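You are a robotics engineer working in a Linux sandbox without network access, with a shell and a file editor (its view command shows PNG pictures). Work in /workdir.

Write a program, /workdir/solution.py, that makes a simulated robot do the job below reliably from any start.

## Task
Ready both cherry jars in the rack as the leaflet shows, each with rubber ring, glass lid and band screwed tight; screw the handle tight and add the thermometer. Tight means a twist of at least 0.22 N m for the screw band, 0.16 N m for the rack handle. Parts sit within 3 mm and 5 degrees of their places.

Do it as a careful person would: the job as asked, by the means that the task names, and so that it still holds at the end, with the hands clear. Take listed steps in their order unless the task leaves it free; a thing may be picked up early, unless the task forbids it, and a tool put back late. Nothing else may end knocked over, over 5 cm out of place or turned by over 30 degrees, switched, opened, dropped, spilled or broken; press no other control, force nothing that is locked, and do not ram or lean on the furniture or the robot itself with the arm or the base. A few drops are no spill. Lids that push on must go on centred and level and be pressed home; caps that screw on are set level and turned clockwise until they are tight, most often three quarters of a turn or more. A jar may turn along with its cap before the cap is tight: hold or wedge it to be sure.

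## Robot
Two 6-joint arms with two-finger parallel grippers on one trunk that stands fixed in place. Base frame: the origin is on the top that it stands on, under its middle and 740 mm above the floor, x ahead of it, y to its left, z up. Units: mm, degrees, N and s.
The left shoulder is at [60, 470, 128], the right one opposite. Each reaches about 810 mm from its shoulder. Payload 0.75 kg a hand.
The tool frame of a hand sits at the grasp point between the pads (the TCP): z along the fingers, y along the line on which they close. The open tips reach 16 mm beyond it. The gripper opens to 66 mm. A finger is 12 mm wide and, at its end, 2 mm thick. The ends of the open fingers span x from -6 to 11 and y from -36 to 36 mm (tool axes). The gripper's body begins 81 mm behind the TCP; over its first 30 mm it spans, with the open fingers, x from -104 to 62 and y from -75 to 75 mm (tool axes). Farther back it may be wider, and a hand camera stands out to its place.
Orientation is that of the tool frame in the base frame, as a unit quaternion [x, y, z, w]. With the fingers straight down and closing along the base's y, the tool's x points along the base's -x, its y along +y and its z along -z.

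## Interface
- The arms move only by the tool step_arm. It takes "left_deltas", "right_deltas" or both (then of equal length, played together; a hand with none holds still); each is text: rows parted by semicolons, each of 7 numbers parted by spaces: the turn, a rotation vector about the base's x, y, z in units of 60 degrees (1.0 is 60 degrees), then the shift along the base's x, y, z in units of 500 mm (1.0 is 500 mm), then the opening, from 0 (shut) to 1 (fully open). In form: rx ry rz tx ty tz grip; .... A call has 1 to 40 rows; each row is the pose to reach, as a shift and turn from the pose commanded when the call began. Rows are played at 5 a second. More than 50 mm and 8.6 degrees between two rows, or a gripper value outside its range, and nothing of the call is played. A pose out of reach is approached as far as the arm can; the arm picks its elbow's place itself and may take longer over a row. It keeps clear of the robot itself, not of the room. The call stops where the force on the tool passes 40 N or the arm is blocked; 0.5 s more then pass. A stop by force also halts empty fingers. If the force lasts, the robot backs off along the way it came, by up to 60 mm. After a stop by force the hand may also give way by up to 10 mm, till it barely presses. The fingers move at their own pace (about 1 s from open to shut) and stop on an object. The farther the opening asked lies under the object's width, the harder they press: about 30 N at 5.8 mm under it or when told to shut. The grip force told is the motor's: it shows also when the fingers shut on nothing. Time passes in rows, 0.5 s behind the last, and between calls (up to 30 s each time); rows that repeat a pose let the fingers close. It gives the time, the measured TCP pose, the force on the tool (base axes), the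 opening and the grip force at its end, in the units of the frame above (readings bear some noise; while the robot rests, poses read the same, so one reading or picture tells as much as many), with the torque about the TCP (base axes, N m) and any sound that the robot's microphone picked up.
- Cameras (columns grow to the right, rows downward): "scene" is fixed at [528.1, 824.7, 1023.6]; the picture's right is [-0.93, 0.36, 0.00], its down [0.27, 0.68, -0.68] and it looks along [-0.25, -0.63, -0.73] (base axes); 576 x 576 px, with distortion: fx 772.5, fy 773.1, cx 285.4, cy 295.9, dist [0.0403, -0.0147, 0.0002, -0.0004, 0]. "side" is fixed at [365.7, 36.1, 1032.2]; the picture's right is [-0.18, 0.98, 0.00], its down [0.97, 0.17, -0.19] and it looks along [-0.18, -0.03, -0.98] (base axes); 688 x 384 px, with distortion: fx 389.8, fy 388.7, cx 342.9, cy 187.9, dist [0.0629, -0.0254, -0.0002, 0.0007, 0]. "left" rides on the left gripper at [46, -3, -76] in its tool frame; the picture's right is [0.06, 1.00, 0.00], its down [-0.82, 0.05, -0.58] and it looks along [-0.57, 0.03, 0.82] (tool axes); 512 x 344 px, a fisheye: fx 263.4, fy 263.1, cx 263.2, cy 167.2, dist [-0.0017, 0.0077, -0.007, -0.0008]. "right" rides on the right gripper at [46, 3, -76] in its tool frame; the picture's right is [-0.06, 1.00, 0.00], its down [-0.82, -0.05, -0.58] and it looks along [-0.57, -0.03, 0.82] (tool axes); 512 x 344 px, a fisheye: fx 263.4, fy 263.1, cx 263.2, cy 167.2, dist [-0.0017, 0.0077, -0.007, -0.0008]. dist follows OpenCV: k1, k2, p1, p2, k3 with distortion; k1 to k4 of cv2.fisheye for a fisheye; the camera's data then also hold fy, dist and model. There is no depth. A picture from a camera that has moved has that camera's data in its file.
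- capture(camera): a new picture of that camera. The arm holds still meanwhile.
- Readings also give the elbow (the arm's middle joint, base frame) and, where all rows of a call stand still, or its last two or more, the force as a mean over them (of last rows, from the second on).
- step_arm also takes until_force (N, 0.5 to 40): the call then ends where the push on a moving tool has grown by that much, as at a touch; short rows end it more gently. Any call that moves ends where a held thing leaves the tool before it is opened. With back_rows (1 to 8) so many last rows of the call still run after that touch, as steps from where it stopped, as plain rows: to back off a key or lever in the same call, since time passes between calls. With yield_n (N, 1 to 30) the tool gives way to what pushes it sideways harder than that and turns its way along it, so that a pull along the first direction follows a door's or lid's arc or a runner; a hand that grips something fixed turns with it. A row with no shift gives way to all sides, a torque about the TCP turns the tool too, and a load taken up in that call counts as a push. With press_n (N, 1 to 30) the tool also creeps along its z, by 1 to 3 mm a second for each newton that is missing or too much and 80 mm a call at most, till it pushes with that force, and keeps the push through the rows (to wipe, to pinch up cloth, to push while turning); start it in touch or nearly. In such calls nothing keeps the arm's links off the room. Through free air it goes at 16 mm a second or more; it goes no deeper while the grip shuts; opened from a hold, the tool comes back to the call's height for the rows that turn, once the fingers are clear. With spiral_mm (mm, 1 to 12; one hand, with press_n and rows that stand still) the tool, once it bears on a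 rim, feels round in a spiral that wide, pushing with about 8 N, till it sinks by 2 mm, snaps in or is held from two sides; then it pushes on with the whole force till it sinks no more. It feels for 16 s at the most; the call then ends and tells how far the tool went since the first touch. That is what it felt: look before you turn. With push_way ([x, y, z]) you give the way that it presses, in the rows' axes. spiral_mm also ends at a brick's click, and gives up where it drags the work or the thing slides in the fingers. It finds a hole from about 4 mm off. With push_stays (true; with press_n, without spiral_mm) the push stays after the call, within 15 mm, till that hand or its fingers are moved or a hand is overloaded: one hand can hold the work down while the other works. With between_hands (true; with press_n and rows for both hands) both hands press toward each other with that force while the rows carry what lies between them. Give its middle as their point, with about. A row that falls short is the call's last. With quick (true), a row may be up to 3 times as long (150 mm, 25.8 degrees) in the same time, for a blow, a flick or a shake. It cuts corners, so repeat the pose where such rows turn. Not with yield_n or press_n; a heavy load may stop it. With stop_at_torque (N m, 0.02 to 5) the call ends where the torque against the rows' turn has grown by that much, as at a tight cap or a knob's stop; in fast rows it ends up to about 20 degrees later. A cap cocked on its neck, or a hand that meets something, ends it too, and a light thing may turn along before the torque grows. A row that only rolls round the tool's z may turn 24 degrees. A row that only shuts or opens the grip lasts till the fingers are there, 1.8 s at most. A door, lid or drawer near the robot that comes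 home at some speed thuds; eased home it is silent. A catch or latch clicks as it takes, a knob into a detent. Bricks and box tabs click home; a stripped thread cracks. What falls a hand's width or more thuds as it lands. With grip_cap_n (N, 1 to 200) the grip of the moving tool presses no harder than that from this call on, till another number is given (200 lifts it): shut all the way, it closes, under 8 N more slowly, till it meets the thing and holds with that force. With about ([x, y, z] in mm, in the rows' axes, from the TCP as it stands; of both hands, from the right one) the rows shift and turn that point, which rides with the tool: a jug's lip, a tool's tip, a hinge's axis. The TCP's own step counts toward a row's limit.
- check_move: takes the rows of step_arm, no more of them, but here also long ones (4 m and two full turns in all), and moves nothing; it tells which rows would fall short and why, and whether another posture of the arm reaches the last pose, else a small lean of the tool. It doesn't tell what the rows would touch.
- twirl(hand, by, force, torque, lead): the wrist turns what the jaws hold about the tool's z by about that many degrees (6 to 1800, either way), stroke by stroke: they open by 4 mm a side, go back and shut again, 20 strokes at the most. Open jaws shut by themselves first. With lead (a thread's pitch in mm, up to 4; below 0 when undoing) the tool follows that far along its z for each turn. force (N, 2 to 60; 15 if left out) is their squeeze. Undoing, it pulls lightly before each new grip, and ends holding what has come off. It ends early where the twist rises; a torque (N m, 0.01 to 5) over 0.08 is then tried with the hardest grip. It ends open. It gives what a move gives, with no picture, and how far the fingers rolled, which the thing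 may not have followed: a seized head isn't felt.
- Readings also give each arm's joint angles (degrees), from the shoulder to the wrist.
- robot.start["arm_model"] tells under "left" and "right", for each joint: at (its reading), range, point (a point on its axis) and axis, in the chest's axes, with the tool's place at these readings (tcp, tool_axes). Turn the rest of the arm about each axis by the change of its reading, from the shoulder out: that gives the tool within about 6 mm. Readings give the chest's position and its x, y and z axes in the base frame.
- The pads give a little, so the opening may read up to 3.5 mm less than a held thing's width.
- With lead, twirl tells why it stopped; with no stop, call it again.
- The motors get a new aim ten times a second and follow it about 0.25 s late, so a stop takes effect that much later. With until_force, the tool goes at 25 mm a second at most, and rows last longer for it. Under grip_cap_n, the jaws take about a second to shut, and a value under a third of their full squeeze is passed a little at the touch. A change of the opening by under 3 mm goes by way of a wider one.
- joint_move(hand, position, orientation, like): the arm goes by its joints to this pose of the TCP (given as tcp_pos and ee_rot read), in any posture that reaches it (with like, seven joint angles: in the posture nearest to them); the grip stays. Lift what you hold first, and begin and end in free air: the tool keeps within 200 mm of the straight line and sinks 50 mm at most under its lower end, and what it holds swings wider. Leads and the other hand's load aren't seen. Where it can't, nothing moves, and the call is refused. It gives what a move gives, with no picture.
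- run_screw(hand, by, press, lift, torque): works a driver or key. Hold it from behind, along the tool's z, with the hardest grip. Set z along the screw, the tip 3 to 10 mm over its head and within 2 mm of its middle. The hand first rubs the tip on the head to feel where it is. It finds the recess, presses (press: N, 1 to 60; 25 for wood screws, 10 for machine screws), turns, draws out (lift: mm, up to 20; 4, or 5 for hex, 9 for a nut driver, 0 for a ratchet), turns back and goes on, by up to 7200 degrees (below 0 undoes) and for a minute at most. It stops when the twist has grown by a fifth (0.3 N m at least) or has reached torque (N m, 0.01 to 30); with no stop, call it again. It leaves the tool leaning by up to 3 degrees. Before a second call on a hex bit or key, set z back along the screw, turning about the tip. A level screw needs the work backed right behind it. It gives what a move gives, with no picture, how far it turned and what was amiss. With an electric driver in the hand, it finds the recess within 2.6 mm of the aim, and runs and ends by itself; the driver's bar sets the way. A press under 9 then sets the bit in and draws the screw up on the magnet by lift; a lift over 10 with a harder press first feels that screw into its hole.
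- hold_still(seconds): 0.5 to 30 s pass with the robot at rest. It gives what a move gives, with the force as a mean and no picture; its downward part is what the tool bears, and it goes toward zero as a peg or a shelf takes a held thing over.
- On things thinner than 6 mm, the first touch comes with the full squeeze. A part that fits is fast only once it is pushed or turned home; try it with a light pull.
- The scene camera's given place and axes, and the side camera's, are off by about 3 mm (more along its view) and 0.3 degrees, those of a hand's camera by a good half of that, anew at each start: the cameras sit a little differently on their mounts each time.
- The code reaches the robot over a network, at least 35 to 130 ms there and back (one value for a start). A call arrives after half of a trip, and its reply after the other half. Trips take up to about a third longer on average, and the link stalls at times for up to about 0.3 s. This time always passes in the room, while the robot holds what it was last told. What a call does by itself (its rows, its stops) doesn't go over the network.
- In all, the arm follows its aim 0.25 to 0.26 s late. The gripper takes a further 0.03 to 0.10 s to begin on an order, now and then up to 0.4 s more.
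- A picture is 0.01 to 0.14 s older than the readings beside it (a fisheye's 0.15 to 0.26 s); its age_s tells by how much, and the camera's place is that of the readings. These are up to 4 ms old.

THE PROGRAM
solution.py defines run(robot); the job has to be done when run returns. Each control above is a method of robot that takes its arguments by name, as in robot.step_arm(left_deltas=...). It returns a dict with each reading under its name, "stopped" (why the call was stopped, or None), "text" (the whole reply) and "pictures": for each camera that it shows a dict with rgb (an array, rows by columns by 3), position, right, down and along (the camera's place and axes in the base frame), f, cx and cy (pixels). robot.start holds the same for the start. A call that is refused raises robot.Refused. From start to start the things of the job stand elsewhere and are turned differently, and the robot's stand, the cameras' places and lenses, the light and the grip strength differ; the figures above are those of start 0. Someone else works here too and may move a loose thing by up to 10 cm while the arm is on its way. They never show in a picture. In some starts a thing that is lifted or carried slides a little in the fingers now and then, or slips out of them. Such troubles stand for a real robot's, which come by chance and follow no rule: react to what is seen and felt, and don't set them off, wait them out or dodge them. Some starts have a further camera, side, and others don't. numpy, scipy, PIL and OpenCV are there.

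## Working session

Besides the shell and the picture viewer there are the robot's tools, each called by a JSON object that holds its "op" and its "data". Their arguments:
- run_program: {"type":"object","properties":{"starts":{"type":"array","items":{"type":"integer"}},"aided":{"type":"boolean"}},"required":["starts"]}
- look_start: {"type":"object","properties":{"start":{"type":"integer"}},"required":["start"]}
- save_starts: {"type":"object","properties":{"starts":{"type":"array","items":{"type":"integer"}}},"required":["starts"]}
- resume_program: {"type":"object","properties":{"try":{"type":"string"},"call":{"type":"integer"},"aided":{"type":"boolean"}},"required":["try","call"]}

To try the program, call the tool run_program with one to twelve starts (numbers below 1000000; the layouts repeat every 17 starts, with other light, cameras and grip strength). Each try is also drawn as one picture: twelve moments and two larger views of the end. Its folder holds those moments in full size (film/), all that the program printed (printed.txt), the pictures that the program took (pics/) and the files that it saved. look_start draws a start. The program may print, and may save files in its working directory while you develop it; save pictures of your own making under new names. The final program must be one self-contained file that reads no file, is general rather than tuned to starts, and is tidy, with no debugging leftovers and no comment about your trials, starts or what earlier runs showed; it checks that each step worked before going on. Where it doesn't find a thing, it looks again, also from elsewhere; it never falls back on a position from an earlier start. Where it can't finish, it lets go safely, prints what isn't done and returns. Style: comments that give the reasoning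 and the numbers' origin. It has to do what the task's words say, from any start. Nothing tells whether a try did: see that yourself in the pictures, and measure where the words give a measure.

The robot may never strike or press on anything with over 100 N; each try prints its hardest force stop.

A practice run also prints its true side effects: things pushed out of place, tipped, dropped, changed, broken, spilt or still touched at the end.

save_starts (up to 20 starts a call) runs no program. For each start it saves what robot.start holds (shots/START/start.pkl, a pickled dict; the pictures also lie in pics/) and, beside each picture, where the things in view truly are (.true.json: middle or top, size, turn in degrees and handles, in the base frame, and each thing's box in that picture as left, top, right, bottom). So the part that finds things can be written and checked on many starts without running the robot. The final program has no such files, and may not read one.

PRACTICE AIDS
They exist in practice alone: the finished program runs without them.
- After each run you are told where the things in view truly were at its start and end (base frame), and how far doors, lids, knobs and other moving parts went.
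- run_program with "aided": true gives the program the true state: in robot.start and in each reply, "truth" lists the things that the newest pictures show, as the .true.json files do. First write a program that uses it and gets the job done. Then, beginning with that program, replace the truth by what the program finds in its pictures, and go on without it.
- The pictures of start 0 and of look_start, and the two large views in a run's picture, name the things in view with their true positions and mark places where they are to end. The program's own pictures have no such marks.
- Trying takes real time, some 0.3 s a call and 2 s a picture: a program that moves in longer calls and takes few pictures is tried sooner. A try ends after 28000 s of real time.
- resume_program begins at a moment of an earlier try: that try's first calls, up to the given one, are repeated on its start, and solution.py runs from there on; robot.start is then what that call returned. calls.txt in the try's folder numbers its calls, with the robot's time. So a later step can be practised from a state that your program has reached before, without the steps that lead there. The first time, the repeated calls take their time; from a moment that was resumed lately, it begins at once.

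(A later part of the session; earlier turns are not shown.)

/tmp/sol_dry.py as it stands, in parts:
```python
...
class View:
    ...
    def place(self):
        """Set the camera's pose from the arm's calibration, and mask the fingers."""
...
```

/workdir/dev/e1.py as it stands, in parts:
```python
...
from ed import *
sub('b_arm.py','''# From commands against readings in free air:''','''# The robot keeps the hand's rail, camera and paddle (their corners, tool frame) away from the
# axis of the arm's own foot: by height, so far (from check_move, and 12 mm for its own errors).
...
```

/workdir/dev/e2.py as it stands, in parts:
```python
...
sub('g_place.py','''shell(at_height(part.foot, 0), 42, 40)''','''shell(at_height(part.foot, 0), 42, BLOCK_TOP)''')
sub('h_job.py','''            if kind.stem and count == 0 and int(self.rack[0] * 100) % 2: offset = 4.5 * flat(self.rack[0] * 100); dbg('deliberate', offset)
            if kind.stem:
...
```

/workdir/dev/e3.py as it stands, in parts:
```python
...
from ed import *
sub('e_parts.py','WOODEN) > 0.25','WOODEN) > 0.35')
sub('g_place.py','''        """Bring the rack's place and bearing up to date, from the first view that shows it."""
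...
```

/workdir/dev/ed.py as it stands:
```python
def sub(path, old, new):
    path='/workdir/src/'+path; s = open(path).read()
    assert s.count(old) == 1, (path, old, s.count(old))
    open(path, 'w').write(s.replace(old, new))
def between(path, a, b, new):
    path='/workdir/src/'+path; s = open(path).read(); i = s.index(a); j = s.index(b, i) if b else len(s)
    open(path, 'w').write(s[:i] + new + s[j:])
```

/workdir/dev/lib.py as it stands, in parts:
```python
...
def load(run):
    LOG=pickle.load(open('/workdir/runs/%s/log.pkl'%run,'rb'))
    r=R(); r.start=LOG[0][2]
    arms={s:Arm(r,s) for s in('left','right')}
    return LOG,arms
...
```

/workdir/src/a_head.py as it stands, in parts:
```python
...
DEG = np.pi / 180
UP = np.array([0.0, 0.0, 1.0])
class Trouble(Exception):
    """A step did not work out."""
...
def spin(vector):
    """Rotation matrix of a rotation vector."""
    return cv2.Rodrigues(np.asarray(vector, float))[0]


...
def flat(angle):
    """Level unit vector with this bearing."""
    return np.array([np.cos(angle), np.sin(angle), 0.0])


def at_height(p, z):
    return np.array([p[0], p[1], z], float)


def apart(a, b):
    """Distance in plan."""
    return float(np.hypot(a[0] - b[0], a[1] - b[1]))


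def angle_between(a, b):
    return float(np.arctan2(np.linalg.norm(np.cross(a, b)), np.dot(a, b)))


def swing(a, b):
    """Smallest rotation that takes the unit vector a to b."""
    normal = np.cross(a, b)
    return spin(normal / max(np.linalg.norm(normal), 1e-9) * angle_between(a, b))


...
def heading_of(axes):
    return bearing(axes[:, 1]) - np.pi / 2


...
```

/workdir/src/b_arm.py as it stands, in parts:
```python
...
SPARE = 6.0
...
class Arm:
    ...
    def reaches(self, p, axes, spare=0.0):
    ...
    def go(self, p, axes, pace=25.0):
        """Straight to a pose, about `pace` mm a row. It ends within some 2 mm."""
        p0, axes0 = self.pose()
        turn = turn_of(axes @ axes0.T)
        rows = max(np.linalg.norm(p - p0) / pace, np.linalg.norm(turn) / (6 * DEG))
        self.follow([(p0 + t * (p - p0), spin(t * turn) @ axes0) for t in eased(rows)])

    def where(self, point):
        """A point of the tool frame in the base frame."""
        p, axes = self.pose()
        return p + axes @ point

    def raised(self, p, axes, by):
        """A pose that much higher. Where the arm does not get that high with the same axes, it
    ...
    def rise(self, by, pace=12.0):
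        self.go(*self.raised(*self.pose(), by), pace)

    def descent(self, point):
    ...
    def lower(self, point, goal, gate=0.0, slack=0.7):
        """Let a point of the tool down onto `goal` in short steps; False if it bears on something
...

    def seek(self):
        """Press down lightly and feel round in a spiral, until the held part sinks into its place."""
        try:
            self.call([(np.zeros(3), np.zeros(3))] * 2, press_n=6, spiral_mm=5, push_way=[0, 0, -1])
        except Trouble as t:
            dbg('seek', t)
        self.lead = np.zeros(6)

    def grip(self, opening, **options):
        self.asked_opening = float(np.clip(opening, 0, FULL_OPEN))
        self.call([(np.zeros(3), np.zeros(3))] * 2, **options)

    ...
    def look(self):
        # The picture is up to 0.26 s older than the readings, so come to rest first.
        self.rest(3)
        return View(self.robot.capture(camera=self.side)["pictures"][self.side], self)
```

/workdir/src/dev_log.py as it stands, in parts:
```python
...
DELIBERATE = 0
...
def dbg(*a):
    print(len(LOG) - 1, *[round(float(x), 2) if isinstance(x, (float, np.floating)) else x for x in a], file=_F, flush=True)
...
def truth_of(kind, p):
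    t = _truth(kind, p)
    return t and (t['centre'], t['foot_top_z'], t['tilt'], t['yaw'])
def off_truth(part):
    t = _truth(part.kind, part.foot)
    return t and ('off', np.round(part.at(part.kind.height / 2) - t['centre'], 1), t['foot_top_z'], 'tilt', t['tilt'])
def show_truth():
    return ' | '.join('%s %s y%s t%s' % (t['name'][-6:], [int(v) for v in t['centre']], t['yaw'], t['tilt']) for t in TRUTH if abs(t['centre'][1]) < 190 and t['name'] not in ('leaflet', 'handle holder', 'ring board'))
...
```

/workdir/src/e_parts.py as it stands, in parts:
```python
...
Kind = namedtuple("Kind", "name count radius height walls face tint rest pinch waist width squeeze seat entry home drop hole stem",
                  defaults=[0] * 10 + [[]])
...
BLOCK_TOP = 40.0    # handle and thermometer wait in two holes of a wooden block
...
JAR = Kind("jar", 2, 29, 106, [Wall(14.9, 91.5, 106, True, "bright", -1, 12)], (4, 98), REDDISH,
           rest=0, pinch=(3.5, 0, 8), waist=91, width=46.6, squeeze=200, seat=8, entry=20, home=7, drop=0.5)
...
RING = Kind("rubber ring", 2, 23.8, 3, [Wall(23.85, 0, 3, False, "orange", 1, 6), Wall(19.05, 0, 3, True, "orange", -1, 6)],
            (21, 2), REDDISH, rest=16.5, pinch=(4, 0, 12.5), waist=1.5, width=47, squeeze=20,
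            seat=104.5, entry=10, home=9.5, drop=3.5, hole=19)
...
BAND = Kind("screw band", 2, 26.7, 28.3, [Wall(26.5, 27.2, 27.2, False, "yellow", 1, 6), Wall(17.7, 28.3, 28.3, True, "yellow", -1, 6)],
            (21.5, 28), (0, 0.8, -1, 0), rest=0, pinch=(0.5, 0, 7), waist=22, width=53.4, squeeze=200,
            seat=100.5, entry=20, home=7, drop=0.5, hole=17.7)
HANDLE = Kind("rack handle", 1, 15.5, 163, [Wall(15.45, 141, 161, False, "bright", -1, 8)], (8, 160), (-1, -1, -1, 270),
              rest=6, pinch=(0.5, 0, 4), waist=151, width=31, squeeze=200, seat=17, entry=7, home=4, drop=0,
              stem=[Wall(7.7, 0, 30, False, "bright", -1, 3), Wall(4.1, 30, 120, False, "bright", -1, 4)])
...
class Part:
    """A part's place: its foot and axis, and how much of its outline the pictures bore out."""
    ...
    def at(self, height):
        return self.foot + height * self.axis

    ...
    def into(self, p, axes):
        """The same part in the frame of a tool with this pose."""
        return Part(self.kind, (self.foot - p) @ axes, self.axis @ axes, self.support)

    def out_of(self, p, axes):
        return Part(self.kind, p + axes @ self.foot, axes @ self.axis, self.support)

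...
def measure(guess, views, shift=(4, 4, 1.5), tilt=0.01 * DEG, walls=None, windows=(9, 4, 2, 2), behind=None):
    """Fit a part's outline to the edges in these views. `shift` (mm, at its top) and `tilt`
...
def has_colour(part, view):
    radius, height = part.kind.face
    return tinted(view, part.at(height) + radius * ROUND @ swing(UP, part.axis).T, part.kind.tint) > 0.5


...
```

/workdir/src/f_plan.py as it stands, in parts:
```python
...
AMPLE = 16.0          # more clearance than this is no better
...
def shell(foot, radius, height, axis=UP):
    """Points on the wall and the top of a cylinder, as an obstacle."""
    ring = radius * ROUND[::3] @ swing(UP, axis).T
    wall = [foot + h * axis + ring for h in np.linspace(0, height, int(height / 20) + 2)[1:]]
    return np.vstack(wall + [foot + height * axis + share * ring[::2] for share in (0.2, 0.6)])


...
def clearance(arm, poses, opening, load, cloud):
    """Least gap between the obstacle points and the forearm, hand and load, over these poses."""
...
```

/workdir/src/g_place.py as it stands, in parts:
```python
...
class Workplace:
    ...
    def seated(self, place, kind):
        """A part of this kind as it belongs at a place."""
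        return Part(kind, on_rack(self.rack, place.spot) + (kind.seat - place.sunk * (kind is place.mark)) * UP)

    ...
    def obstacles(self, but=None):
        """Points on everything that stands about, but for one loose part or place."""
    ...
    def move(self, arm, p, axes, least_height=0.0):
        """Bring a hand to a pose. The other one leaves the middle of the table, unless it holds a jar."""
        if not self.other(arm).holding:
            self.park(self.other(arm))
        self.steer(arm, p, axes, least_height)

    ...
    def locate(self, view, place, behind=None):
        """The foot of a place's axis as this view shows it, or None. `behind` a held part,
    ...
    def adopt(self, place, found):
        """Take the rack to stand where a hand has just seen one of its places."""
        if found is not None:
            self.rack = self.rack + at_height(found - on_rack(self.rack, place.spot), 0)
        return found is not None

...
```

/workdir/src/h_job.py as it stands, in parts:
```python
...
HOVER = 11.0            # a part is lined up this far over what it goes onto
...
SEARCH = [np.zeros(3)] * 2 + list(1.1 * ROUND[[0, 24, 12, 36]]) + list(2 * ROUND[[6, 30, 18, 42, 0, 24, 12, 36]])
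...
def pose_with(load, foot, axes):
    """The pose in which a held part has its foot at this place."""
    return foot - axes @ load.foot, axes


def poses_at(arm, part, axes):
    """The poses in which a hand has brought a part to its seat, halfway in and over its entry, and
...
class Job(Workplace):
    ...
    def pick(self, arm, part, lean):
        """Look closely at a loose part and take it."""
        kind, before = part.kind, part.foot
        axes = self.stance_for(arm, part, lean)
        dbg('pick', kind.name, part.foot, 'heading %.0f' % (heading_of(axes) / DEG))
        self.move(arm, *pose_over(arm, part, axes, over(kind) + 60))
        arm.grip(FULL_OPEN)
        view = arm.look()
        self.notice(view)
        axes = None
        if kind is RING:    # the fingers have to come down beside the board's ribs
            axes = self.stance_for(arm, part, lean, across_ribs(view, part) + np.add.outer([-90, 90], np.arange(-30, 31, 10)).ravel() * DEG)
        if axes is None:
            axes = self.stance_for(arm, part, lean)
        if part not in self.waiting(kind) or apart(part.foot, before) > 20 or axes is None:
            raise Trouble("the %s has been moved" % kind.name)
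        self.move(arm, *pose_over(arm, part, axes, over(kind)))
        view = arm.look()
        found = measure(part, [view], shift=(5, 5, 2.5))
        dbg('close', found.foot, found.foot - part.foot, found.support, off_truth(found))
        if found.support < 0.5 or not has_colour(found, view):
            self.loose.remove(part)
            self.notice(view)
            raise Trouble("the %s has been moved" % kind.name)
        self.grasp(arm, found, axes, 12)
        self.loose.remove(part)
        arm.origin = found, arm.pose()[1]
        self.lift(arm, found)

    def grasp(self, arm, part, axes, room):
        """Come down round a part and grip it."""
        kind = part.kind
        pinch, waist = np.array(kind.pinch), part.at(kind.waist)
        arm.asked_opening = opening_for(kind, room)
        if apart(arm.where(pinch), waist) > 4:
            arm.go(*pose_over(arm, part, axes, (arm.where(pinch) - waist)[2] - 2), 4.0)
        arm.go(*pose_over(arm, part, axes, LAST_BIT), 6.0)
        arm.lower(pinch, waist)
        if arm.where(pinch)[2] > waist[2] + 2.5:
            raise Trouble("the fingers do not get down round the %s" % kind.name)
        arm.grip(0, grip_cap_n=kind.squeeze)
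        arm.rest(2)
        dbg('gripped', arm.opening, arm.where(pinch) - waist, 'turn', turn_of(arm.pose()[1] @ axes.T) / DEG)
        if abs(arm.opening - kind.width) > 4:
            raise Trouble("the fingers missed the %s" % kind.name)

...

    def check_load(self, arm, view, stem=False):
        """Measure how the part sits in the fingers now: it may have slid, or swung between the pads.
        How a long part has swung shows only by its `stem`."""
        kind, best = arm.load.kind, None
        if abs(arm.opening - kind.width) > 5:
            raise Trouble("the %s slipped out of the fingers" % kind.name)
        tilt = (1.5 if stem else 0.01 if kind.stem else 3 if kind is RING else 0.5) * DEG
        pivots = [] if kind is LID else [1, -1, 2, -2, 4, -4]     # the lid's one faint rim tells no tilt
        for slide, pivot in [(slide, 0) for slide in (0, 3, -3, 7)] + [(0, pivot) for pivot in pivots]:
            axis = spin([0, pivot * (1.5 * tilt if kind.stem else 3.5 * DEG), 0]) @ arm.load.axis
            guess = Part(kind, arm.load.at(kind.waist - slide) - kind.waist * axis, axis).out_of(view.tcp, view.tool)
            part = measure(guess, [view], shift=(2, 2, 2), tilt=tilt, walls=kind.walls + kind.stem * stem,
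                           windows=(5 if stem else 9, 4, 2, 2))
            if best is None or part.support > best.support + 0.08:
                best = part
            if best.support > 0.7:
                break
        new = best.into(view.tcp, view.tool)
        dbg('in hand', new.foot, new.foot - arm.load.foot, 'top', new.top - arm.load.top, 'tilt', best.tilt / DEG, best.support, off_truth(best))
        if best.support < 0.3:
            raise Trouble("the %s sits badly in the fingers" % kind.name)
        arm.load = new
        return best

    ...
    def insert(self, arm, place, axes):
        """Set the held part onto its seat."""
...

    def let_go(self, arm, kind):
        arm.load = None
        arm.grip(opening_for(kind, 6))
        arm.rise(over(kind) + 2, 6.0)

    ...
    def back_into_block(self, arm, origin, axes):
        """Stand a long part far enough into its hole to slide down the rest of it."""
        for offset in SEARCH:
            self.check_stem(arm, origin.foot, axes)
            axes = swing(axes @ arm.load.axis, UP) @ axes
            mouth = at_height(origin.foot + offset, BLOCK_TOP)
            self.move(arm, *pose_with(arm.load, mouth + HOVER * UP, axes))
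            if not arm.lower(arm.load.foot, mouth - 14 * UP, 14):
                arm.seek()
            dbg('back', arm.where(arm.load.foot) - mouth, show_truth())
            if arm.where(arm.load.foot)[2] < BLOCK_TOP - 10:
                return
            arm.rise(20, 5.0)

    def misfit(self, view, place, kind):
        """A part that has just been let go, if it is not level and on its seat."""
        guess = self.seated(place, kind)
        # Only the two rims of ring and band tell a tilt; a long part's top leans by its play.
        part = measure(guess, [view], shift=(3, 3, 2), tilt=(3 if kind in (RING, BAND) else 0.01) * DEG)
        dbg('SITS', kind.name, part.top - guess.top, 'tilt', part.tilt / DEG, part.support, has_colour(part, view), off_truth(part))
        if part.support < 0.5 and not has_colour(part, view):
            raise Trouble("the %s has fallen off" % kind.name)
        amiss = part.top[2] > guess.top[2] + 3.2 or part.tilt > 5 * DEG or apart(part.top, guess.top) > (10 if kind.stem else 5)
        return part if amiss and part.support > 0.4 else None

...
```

```bash
cd /workdir; cat > dev/s3.py <<'E'
import sys,re; sys.path.insert(0,'/workdir/dev')
from lib import *
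LOG,arms=load(sys.argv[1]); last=None
for i,(n,k,o) in enumerate(LOG):
    T=[t for t in o.get('truth') or [] if t['name']==sys.argv[2]]
    if T:
        c=(T[0]['centre'],T[0]['yaw'],T[0]['tilt'])
        if c!=last: print(i,n,c,o.get('left_tcp_pos'),o.get('left_contact_force'))
        last=c
E
python3 dev/s3.py 023_start29 'ring board' | head -20;  awk '$1>=200 && $1<=277' runs/023_start29/dev.txt | grep -v "TEXT\|lower" | cut -c1-170
```

```text
0 start ([14.0, 296.0, 8.0], -78.0, 0) [327.8, 134.8, 253.2] [-1.3, 0.3, 0.0]
236 step_arm ([14.0, 297.0, 8.0], -78.0, 0) [32.4, 265.2, 54.1] [-0.3, -0.2, -6.1]
282 step_arm ([31.0, 305.0, 8.0], -57.0, 0) [19.1, 341.0, 30.0] [-1.4, -1.4, 8.5]
284 step_arm ([31.0, 306.0, 8.0], -57.0, 0) [19.5, 340.8, 55.6] [-0.7, -0.7, -5.7]
210 inserted jar [-0.05  0.32  0.48] [-0.6 -1.2  0.3] ([139.0, 60.0, 62.0], [8.0, 115.0], 0, -116.0)
212 in hand [ 5.45  0.76 98.16] [ 0.64  0.03 -0.25] top [ 0.15  0.01 -0.24] tilt 1.22 1.0 ('off', array([6.9, 2.2, 0.8]), [8.0, 114.0], 'tilt', 0)
212 highest 1.46 [-0.17  1.06  0.35] r rack [165, 2, 22] y-66.0 t0 | erries [191, -60, 61] y-154.0 t0 | ss lid [-14, -115, 6] y-72.0 t0 | erries [139, 60, 61] y-116.0 t0 
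216 SITS jar [-0.39  0.34  0.98] tilt 0.0 1.0 True ('off', array([7.3, 0.6, 1. ]), [8.0, 114.0], 'tilt', 0)
216 ##### rubber rings onto the jars t 331.4
216 ##### fit rubber ring first cup t 331.4
216 ===== rubber ring first cup left -145.29 0.0
220 locate jar [-0.47 -0.85  0.46] 1.0 ('off', array([7.2, 0.5, 0.5]), [8.0, 114.0], 'tilt', 0)
220 pick rubber ring [ 25.78 259.35   8.48] heading -99
229 close [ 32.05 258.27  16.25] [ 0.12 -0.09  0.05] 0.96 ('off', array([ 9.1,  1.3, -0.2]), [16.0, 20.0], 'tilt', 0)
235 gripped 46.6 [-0.43  0.49  0.03] turn [ 0.11 -0.24 -0.95]
241 in hand [ 4.11  0.2  14.42] [0.1  0.2  0.39] top [0.12 0.21 0.39] tilt 0.67 1.0 ('off', array([ 6.1, -0.5, -0.2]), [124.0, 128.0], 'tilt', 0)
241 locate jar [-0.27 -0.17  0.66] 1.0 ('off', array([7. , 0.3, 0.7]), [8.0, 114.0], 'tilt', 0)
258 inserted rubber ring [-0.27 -0.81  0.06] [  2.5 -12.8   3.1] ([191.0, -60.0, 110.0], [107.0, 112.0], 1, -84.0)
260 in hand [ 4.41  0.07 11.32] [ 0.3  -0.12 -3.09] top [ 0.54 -0.05 -3.08] tilt 6.12 0.74 ('off', array([ 7. , -0. ,  3.5]), [107.0, 112.0], 'tilt', 1)
260 highest 9.05 [-0.14 -0.37  3.01] r rack [165, 2, 22] y-66.0 t0 | erries [191, -60, 61] y-154.0 t0 | ss lid [-14, -115, 6] y-72.0 t0 | erries [138, 62, 61] y-118.0 t0 
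264 SITS rubber ring [-0.28 -0.62 -0.07] tilt 0.85 0.73 True ('off', array([ 6.7, -0.3, -0.1]), [104.0, 108.0], 'tilt', 0)
264 ##### fit rubber ring second cup t 396.1
264 ===== rubber ring second cup left -78.25 -8.0
268 locate jar [0.64 1.19 0.87] 1.0 ('off', array([7.6, 0.4, 0.9]), [8.0, 114.0], 'tilt', 0)
268 pick rubber ring [ 11.95 338.87   7.64] heading -110
277 close [ 15.62 336.77  16.63] [ 0.08  0.19 -0.12] 0.92 ('off', array([9.6, 0.8, 0.1]), [16.0, 20.0], 'tilt', 0)
```

```bash
cd /workdir; cat > dev/e4.py <<'E'
import sys; sys.path.insert(0,'/workdir/dev')
from ed import *
between('b_arm.py','    def seek(self)','    def grip(self','')
sub('b_arm.py','''        self.go(*self.raised(*self.pose(), by), pace)
''','''        """Go up. A hand that pressed on something at first only eases its push, so it may take two goes."""
        p, axes = self.raised(*self.pose(), by)
        for _ in range(3):
            self.go(p, axes, pace)
            if self.pose()[0][2] > p[2] - 4:
                return
''')
sub('e_parts.py','seat=17, entry=7, home=4, drop=0,','seat=17, entry=7, home=4, drop=-4.5,')
sub('e_parts.py','''HANDLE = Kind(''','''# The handle is sent lower than its seat: unless it has missed the stud, that stops it.
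HANDLE = Kind(''')
between('h_job.py','    def check_load','    def let_go','''    def check_load(self, arm, view, knocked, stem=False):
        """Measure how the part sits in the fingers now. Of itself it only slides down; once it has
        `knocked` against something, it may also have swung. Of a long part, only the `stem` tells that."""
        kind, best = arm.load.kind, None
        if abs(arm.opening - kind.width) > 5:
            raise Trouble("the %s slipped out of the fingers" % kind.name)
        guesses = [(slide, 0) for slide in (0, 3, 7, -3)[:3 + knocked]]
        # The rims of jar and lid tell no tilt.
        if knocked and (stem or kind in (RING, BAND)):
            guesses += [(0, pivot * (2.25 if stem else 3.5) * DEG) for pivot in (1, -1, 2, -2, 4, -4)]
        tilt = (1.5 if stem else 0.01 if kind.stem else 3 if kind is RING else 0.5) * DEG
        for slide, pivot in guesses:
            axis = spin([0, pivot, 0]) @ arm.load.axis
            guess = Part(kind, arm.load.at(kind.waist - slide) - kind.waist * axis, axis).out_of(view.tcp, view.tool)
            part = measure(guess, [view], shift=(2, 2, 2) if knocked else (0.8, 0.8, 2.5), tilt=tilt,
                           walls=kind.walls + kind.stem * stem, windows=(5 if stem else 9, 4, 2, 2))
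            # A further guess has to be clearly better: reflections in a stem can mimic its foot.
            if best is None or part.support > best.support + (0.16 if stem and pivot else 0.08):
                best = part
            if best.support > 0.7:
                break
        new = best.into(view.tcp, view.tool)
        dbg('in hand', new.foot, new.foot - arm.load.foot, 'top', new.top - arm.load.top, 'tilt', best.tilt / DEG, best.support, off_truth(best))
        if best.support < 0.3:
            raise Trouble("the %s sits badly in the fingers" % kind.name)
        arm.load = new
        return best

    def check_stem(self, arm, near, axes, knocked):
        """Measure a held long part. Its steel mirrors whatever is round it, so do that over
        the bare table, as `near` as may be to a place."""
        cloud = np.vstack([self.obstacles(), shell(at_height(self.rack, 0), 50, 8)] + self.boards)
        spots = [np.array([x, y, 30.0]) for x in range(20, 290, 20) for y in range(-330, 331, 20)]
        for middle in sorted(spots, key=lambda middle: apart(middle, near)):
            # The camera sees the stem against the 60 mm of table beyond it.
            pose = pose_with(arm.load, middle - 25 * flat(heading_of(axes)), axes)
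            if np.linalg.norm((cloud - middle)[:, :2], axis=1).min() > 48 and arm.reaches(*pose) \\
                    and clearance(arm, [pose], arm.opening, arm.load, cloud) > AMPLE:
                self.move(arm, *pose)
                self.check_load(arm, arm.look(), knocked, stem=True)
                return

    def insert(self, arm, place, axes):
        """Set the held part onto its seat."""
        kind, planned = arm.load.kind, axes

        def aim():
            goal = self.seated(place, kind).foot + offset * (2 if kind.stem else 1)
            return goal + kind.drop * UP, pose_with(arm.load, goal + (kind.entry + HOVER) * UP, axes)

        for count, offset in enumerate(SEARCH):
            if kind.stem and count < 2 and DELIBERATE: offset = DELIBERATE / 2 * flat(self.rack[0] * 100); dbg('deliberate', offset * 2)
            if kind.stem:
                self.check_stem(arm, aim()[0], axes, count > 0)
                if count:       # the last try may have pushed the rack
                    self.move(arm, *poses_at(arm, self.seated(place, kind), swing(axes @ arm.load.axis, UP) @ axes)[-1])
                    self.adopt(place, self.locate(arm.look(), place))
            else:
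                self.move(arm, *aim()[1])
                view = arm.look()
                part = self.check_load(arm, view, count > 0)
                # Part and place in one picture: the arm's errors drop out. A jar hides its cup.
                if kind is not JAR:
                    self.adopt(place, self.locate(view, place, part))
            axes = swing(axes @ arm.load.axis, UP) @ axes
            goal, hover = aim()
            if angle_between(axes[:, 2], planned[:, 2]) > (20 if kind.stem else 9) * DEG or not arm.reaches(*hover, SPARE):
                raise Trouble("the %s has swung in the fingers" % kind.name)
            if angle_between(axes[:, 2], arm.pose()[1][:, 2]) > 2 * DEG or apart(arm.where(arm.load.foot), goal) > 4:
                self.move(arm, *hover)
            arm.lower(arm.load.foot, goal, kind.entry - kind.drop, 0.6)
            dbg('inserted', kind.name, arm.where(arm.load.foot) - goal, arm.force, truth_of(kind, goal))
            # It may be home higher up than expected, having slid since the last look.
            if arm.where(arm.load.foot)[2] < kind.seat + kind.home + 3:
                part = self.check_load(arm, arm.look(), True)
                # A part that has caught on one side has swung instead of going in.
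                highest = part.foot[2] - kind.seat + kind.radius * np.sin(part.tilt)
                dbg('highest', highest, part.foot - goal, show_truth())
                if highest < kind.home and apart(part.foot, goal) < 7 and (kind is not HANDLE or highest > -3):
                    return
            arm.rise(max(kind.seat + kind.entry + HOVER - arm.where(arm.load.foot)[2], 5), 5.0)
        raise Trouble("the %s does not go into its place" % kind.name)

''')
sub('h_job.py','''            self.check_stem(arm, origin.foot, axes)
''','''            self.check_stem(arm, origin.foot, axes, True)
''')
sub('h_job.py','''            mouth = at_height(origin.foot + offset, BLOCK_TOP)
            self.move(arm, *pose_with(arm.load, mouth + HOVER * UP, axes))
            if not arm.lower(arm.load.foot, mouth - 14 * UP, 14):
                arm.seek()
''','''            mouth = at_height(origin.foot + 2 * offset, BLOCK_TOP)
            self.move(arm, *pose_with(arm.load, mouth + HOVER * UP, axes))
            arm.lower(arm.load.foot, mouth - 14 * UP, 14)
''')
sub('h_job.py','''        self.grasp(arm, found, axes, 12)
''','''        # Where the fingers cannot keep off the ribs, little room lets them shove the board only a little.
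        self.grasp(arm, found, axes, 4 if kind is RING else 12)
''')
sub('h_job.py','''waist[2] + 2.5:''','''waist[2] + 3.2:''')
sub('h_job.py','''        if part.support < 0.5 and not has_colour(part, view):
''','''        if part.support < (0.5 if not has_colour(part, view) else 0.3 if kind.stem else 0):
''')
E
python3 dev/e4.py; grep -h "SITS rack handle\|SITS thermo" runs/02[0-9]*/dev.txt | awk '{for(i=1;i<=NF;i++) if($i=="tilt"){print $3,$(i+2); break}}' | sort | tr '\n' ';'; echo; grep -h "inserted rack handle" -A2 runs/02[013]*/dev.txt | grep "highest\|inserted" | cut -c1-100
```

```text
rack 0.17;rack 0.79;rack 0.83;rack 0.85;rack 0.88;rack 0.88;rack 0.88;rack 0.88;rack 0.88;rack 0.9;rack 0.9;rack 0.92;rack 0.92;rack 0.92;rack 0.92;rack 0.92;rack 0.94;rack 0.94;rack 0.96;thermometer 0.94;thermometer 0.98;thermometer 0.98;thermometer 1.0;thermometer 1.0;thermometer 1.0;thermometer 1.0;thermometer 1.0;thermometer 1.0;thermometer 1.0;thermometer 1.0;thermometer 1.0;thermometer 1.0;thermometer 1.0;thermometer 1.0;thermometer 1.0;
797 inserted rack handle [-1.74 -0.55 -0.15] [-0.7  0.3 11.3] ([158.0, -38.0, 99.0], [17.0, 181.0], 
799 highest 0.03 [-2.18 -1.23 -0.09] r rack [157, -39, 22] y-75.0 t0 | erries [141, 25, 61] y-122.0 
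898 inserted rack handle [-1.51 -1.26 -0.85] [ 0.4 -2.4  7.2] ([189.0, 111.0, 99.0], [17.0, 180.0], 
900 highest -0.85 [-1.32 -1.43 -0.93] r rack [189, 111, 22] y71.0 t0 | erries [210, 173, 61] y128.0 
827 inserted rack handle [0.38 0.28 0.53] [-0.4  3.9 -0.6] ([177.0, -50.0, 100.0], [18.0, 182.0], 2,
829 highest 0.77 [0.42 0.34 0.53] r rack [178, -48, 22] y61.0 t0 | erries [145, -105, 61] y64.0 t0 |
883 inserted rack handle [-1.94  0.24 -0.02] [  3.  -13.5   4.2] ([187.0, -20.0, 99.0], [17.0, 181.0
885 highest 0.08 [-2.06  0.14  0.  ] r rack [186, -20, 22] y91.0 t0 | erries [186, -87, 61] y79.0 t0
865 inserted rack handle [-2.35  1.1  -0.32] [ -0.4 -10.1  10.8] ([153.0, -74.0, 99.0], [17.0, 180.0
867 highest 0.07 [-2.71  1.4  -0.23] r rack [153, -73, 22] y84.0 t0 | erries [145, -138, 61] y49.0 t
912 inserted rack handle [ 1.01  1.5  -0.55] [2.7 7.9 2.4] ([171.0, -8.0, 99.0], [17.0, 180.0], 0, -
914 highest -0.22 [ 0.93  1.6  -0.38] r rack [171, -8, 22] y-82.0 t0 | erries [161, 56, 61] y-98.0 t
1277 inserted rack handle [-2.55  3.43 -0.53] [0.7 2.1 1.3] ([166.0, -3.0, 99.0], [17.0, 180.0], 0, 
1279 highest 0.63 [-2.32  3.96  0.07] r rack [166, -3, 22] y-65.0 t0 | erries [139, 57, 61] y-96.0 t
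805 inserted rack handle [  7.54 -11.09   2.6 ] [-0.3  6.9  8.5] ([146.0, 33.0, 105.0], [22.0, 187.0
807 highest 6.74 [  7.32 -11.78   5.8 ] r rack [141, 37, 22] y78.0 t0 | erries [128, -27, 61] y47.0 
831 inserted rack handle [ 0.87 -1.3  -0.6 ] [ 3.2 -9.   2.1] ([140.0, 39.0, 99.0], [17.0, 181.0], 0
833 highest -0.23 [ 1.04 -1.39 -0.55] r rack [141, 38, 22] y78.0 t0 | erries [127, -26, 61] y47.0 t0
802 inserted rack handle [ 1.53  3.95 -2.26] [ 3.1 -9.7  9.3] ([184.0, -25.0, 99.0], [17.0, 180.0], 
804 highest -0.55 [ 1.6   3.71 -0.88] r rack [184, -25, 22] y88.0 t0 | erries [186, 41, 61] y146.0 t
787 inserted rack handle [ 3.45 -1.94 -0.63] [-2.6  4.5 -3.9] ([213.0, -12.0, 99.0], [17.0, 180.0], 
789 highest 0.68 [ 3.25 -2.11  0.03] r rack [212, -12, 22] y76.0 t0 | erries [229, 53, 61] y148.0 t0
796 inserted rack handle [ -0.11 -15.08   2.48] [ 2.8 -6.9 12.5] ([150.0, -68.0, 105.0], [22.0, 187.
798 highest 6.05 [ -1.13 -15.57   5.23] r rack [152, -69, 22] y84.0 t0 | erries [146, -134, 61] y49.
836 inserted rack handle [ 0.13 -0.04  0.12] [ 2.5 -9.4  4.5] ([170.0, 47.0, 99.0], [17.0, 180.0], 0
838 highest 0.48 [ 0.05 -0.11  0.31] r rack [170, 47, 22] y89.0 t0 | erries [169, -20, 61] y51.0 t0 
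832 inserted rack handle [-0.07  1.23 -0.31] [ 1.5 -4.7  3.7] ([137.0, 46.0, 99.0], [17.0, 180.0], 0
834 highest -0.32 [ 0.16  1.25 -0.41] r rack [137, 46, 22] y96.0 t0 | erries [131, 110, 61] y100.0 t
1326 inserted rack handle [-0.01 -0.52 -0.58] [  3.2 -10.1   1.4] ([197.0, 6.0, 99.0], [17.0, 180.0]
1328 highest -0.56 [ 0.1  -0.92 -0.71] r rack [197, 6, 22] y59.0 t0 | erries [164, -50, 61] y99.0 t0
787 inserted rack handle [-0.59 -1.18 -0.59] [1.9 1.4 4.8] ([161.0, 3.0, 99.0], [17.0, 180.0], 0, -8
789 highest -0.55 [-0.72 -1.2  -0.69] r rack [161, 3, 22] y-73.0 t0 | erries [142, 65, 61] y-77.0 t0
800 inserted rack handle [-0.06 -0.56  0.44] [ 1.  -9.8  1.4] ([135.0, 9.0, 100.0], [18.0, 182.0], 1
802 highest -0.44 [ 0.03 -0.64 -0.65] r rack [135, 9, 22] y79.0 t0 | erries [123, -57, 61] y67.0 t0 
819 inserted rack handle [-0.33 -0.62 -6.58] [ 2.9 -8.9 10.7] ([172.0, 13.0, 94.0], [11.0, 177.0], 6
821 highest -5.87 [-0.2  -0.71 -6.13] r rack [174, 9, 22] y83.0 t0 | erries [167, -56, 61] y74.0 t0 
796 inserted rack handle [-0.03 -0.43 -0.14] [ 1.4 10.7  4.9] ([164.0, 5.0, 99.0], [17.0, 180.0], 0,
798 highest 0.09 [-0.09 -0.44  0.02] r rack [164, 5, 22] y-66.0 t0 | erries [191, -55, 61] y-157.0 t
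740 inserted rack handle [ 0.9  -0.5  -0.99] [2.1 0.  3.5] ([190.0, 111.0, 99.0], [17.0, 180.0], 0, 
742 highest -0.97 [ 1.32 -0.75 -1.12] r rack [190, 111, 22] y71.0 t0 | erries [213, 174, 61] y124.0 
767 inserted rack handle [ 4.75 -6.63  3.62] [-2.8  8.3 11. ] ([158.0, -71.0, 99.0], [17.0, 180.0], 
769 highest 0.21 [ 4.67 -6.49  0.02] r rack [158, -71, 22] y86.0 t0 | erries [151, -137, 61] y50.0 t
769 inserted rack handle [-0.81  0.11 -0.29] [-0.6 -2.   3.7] ([171.0, 47.0, 99.0], [17.0, 180.0], 0
771 highest -0.62 [-0.88  0.34 -0.65] r rack [171, 47, 22] y89.0 t0 | erries [170, -20, 61] y48.0 t0
```

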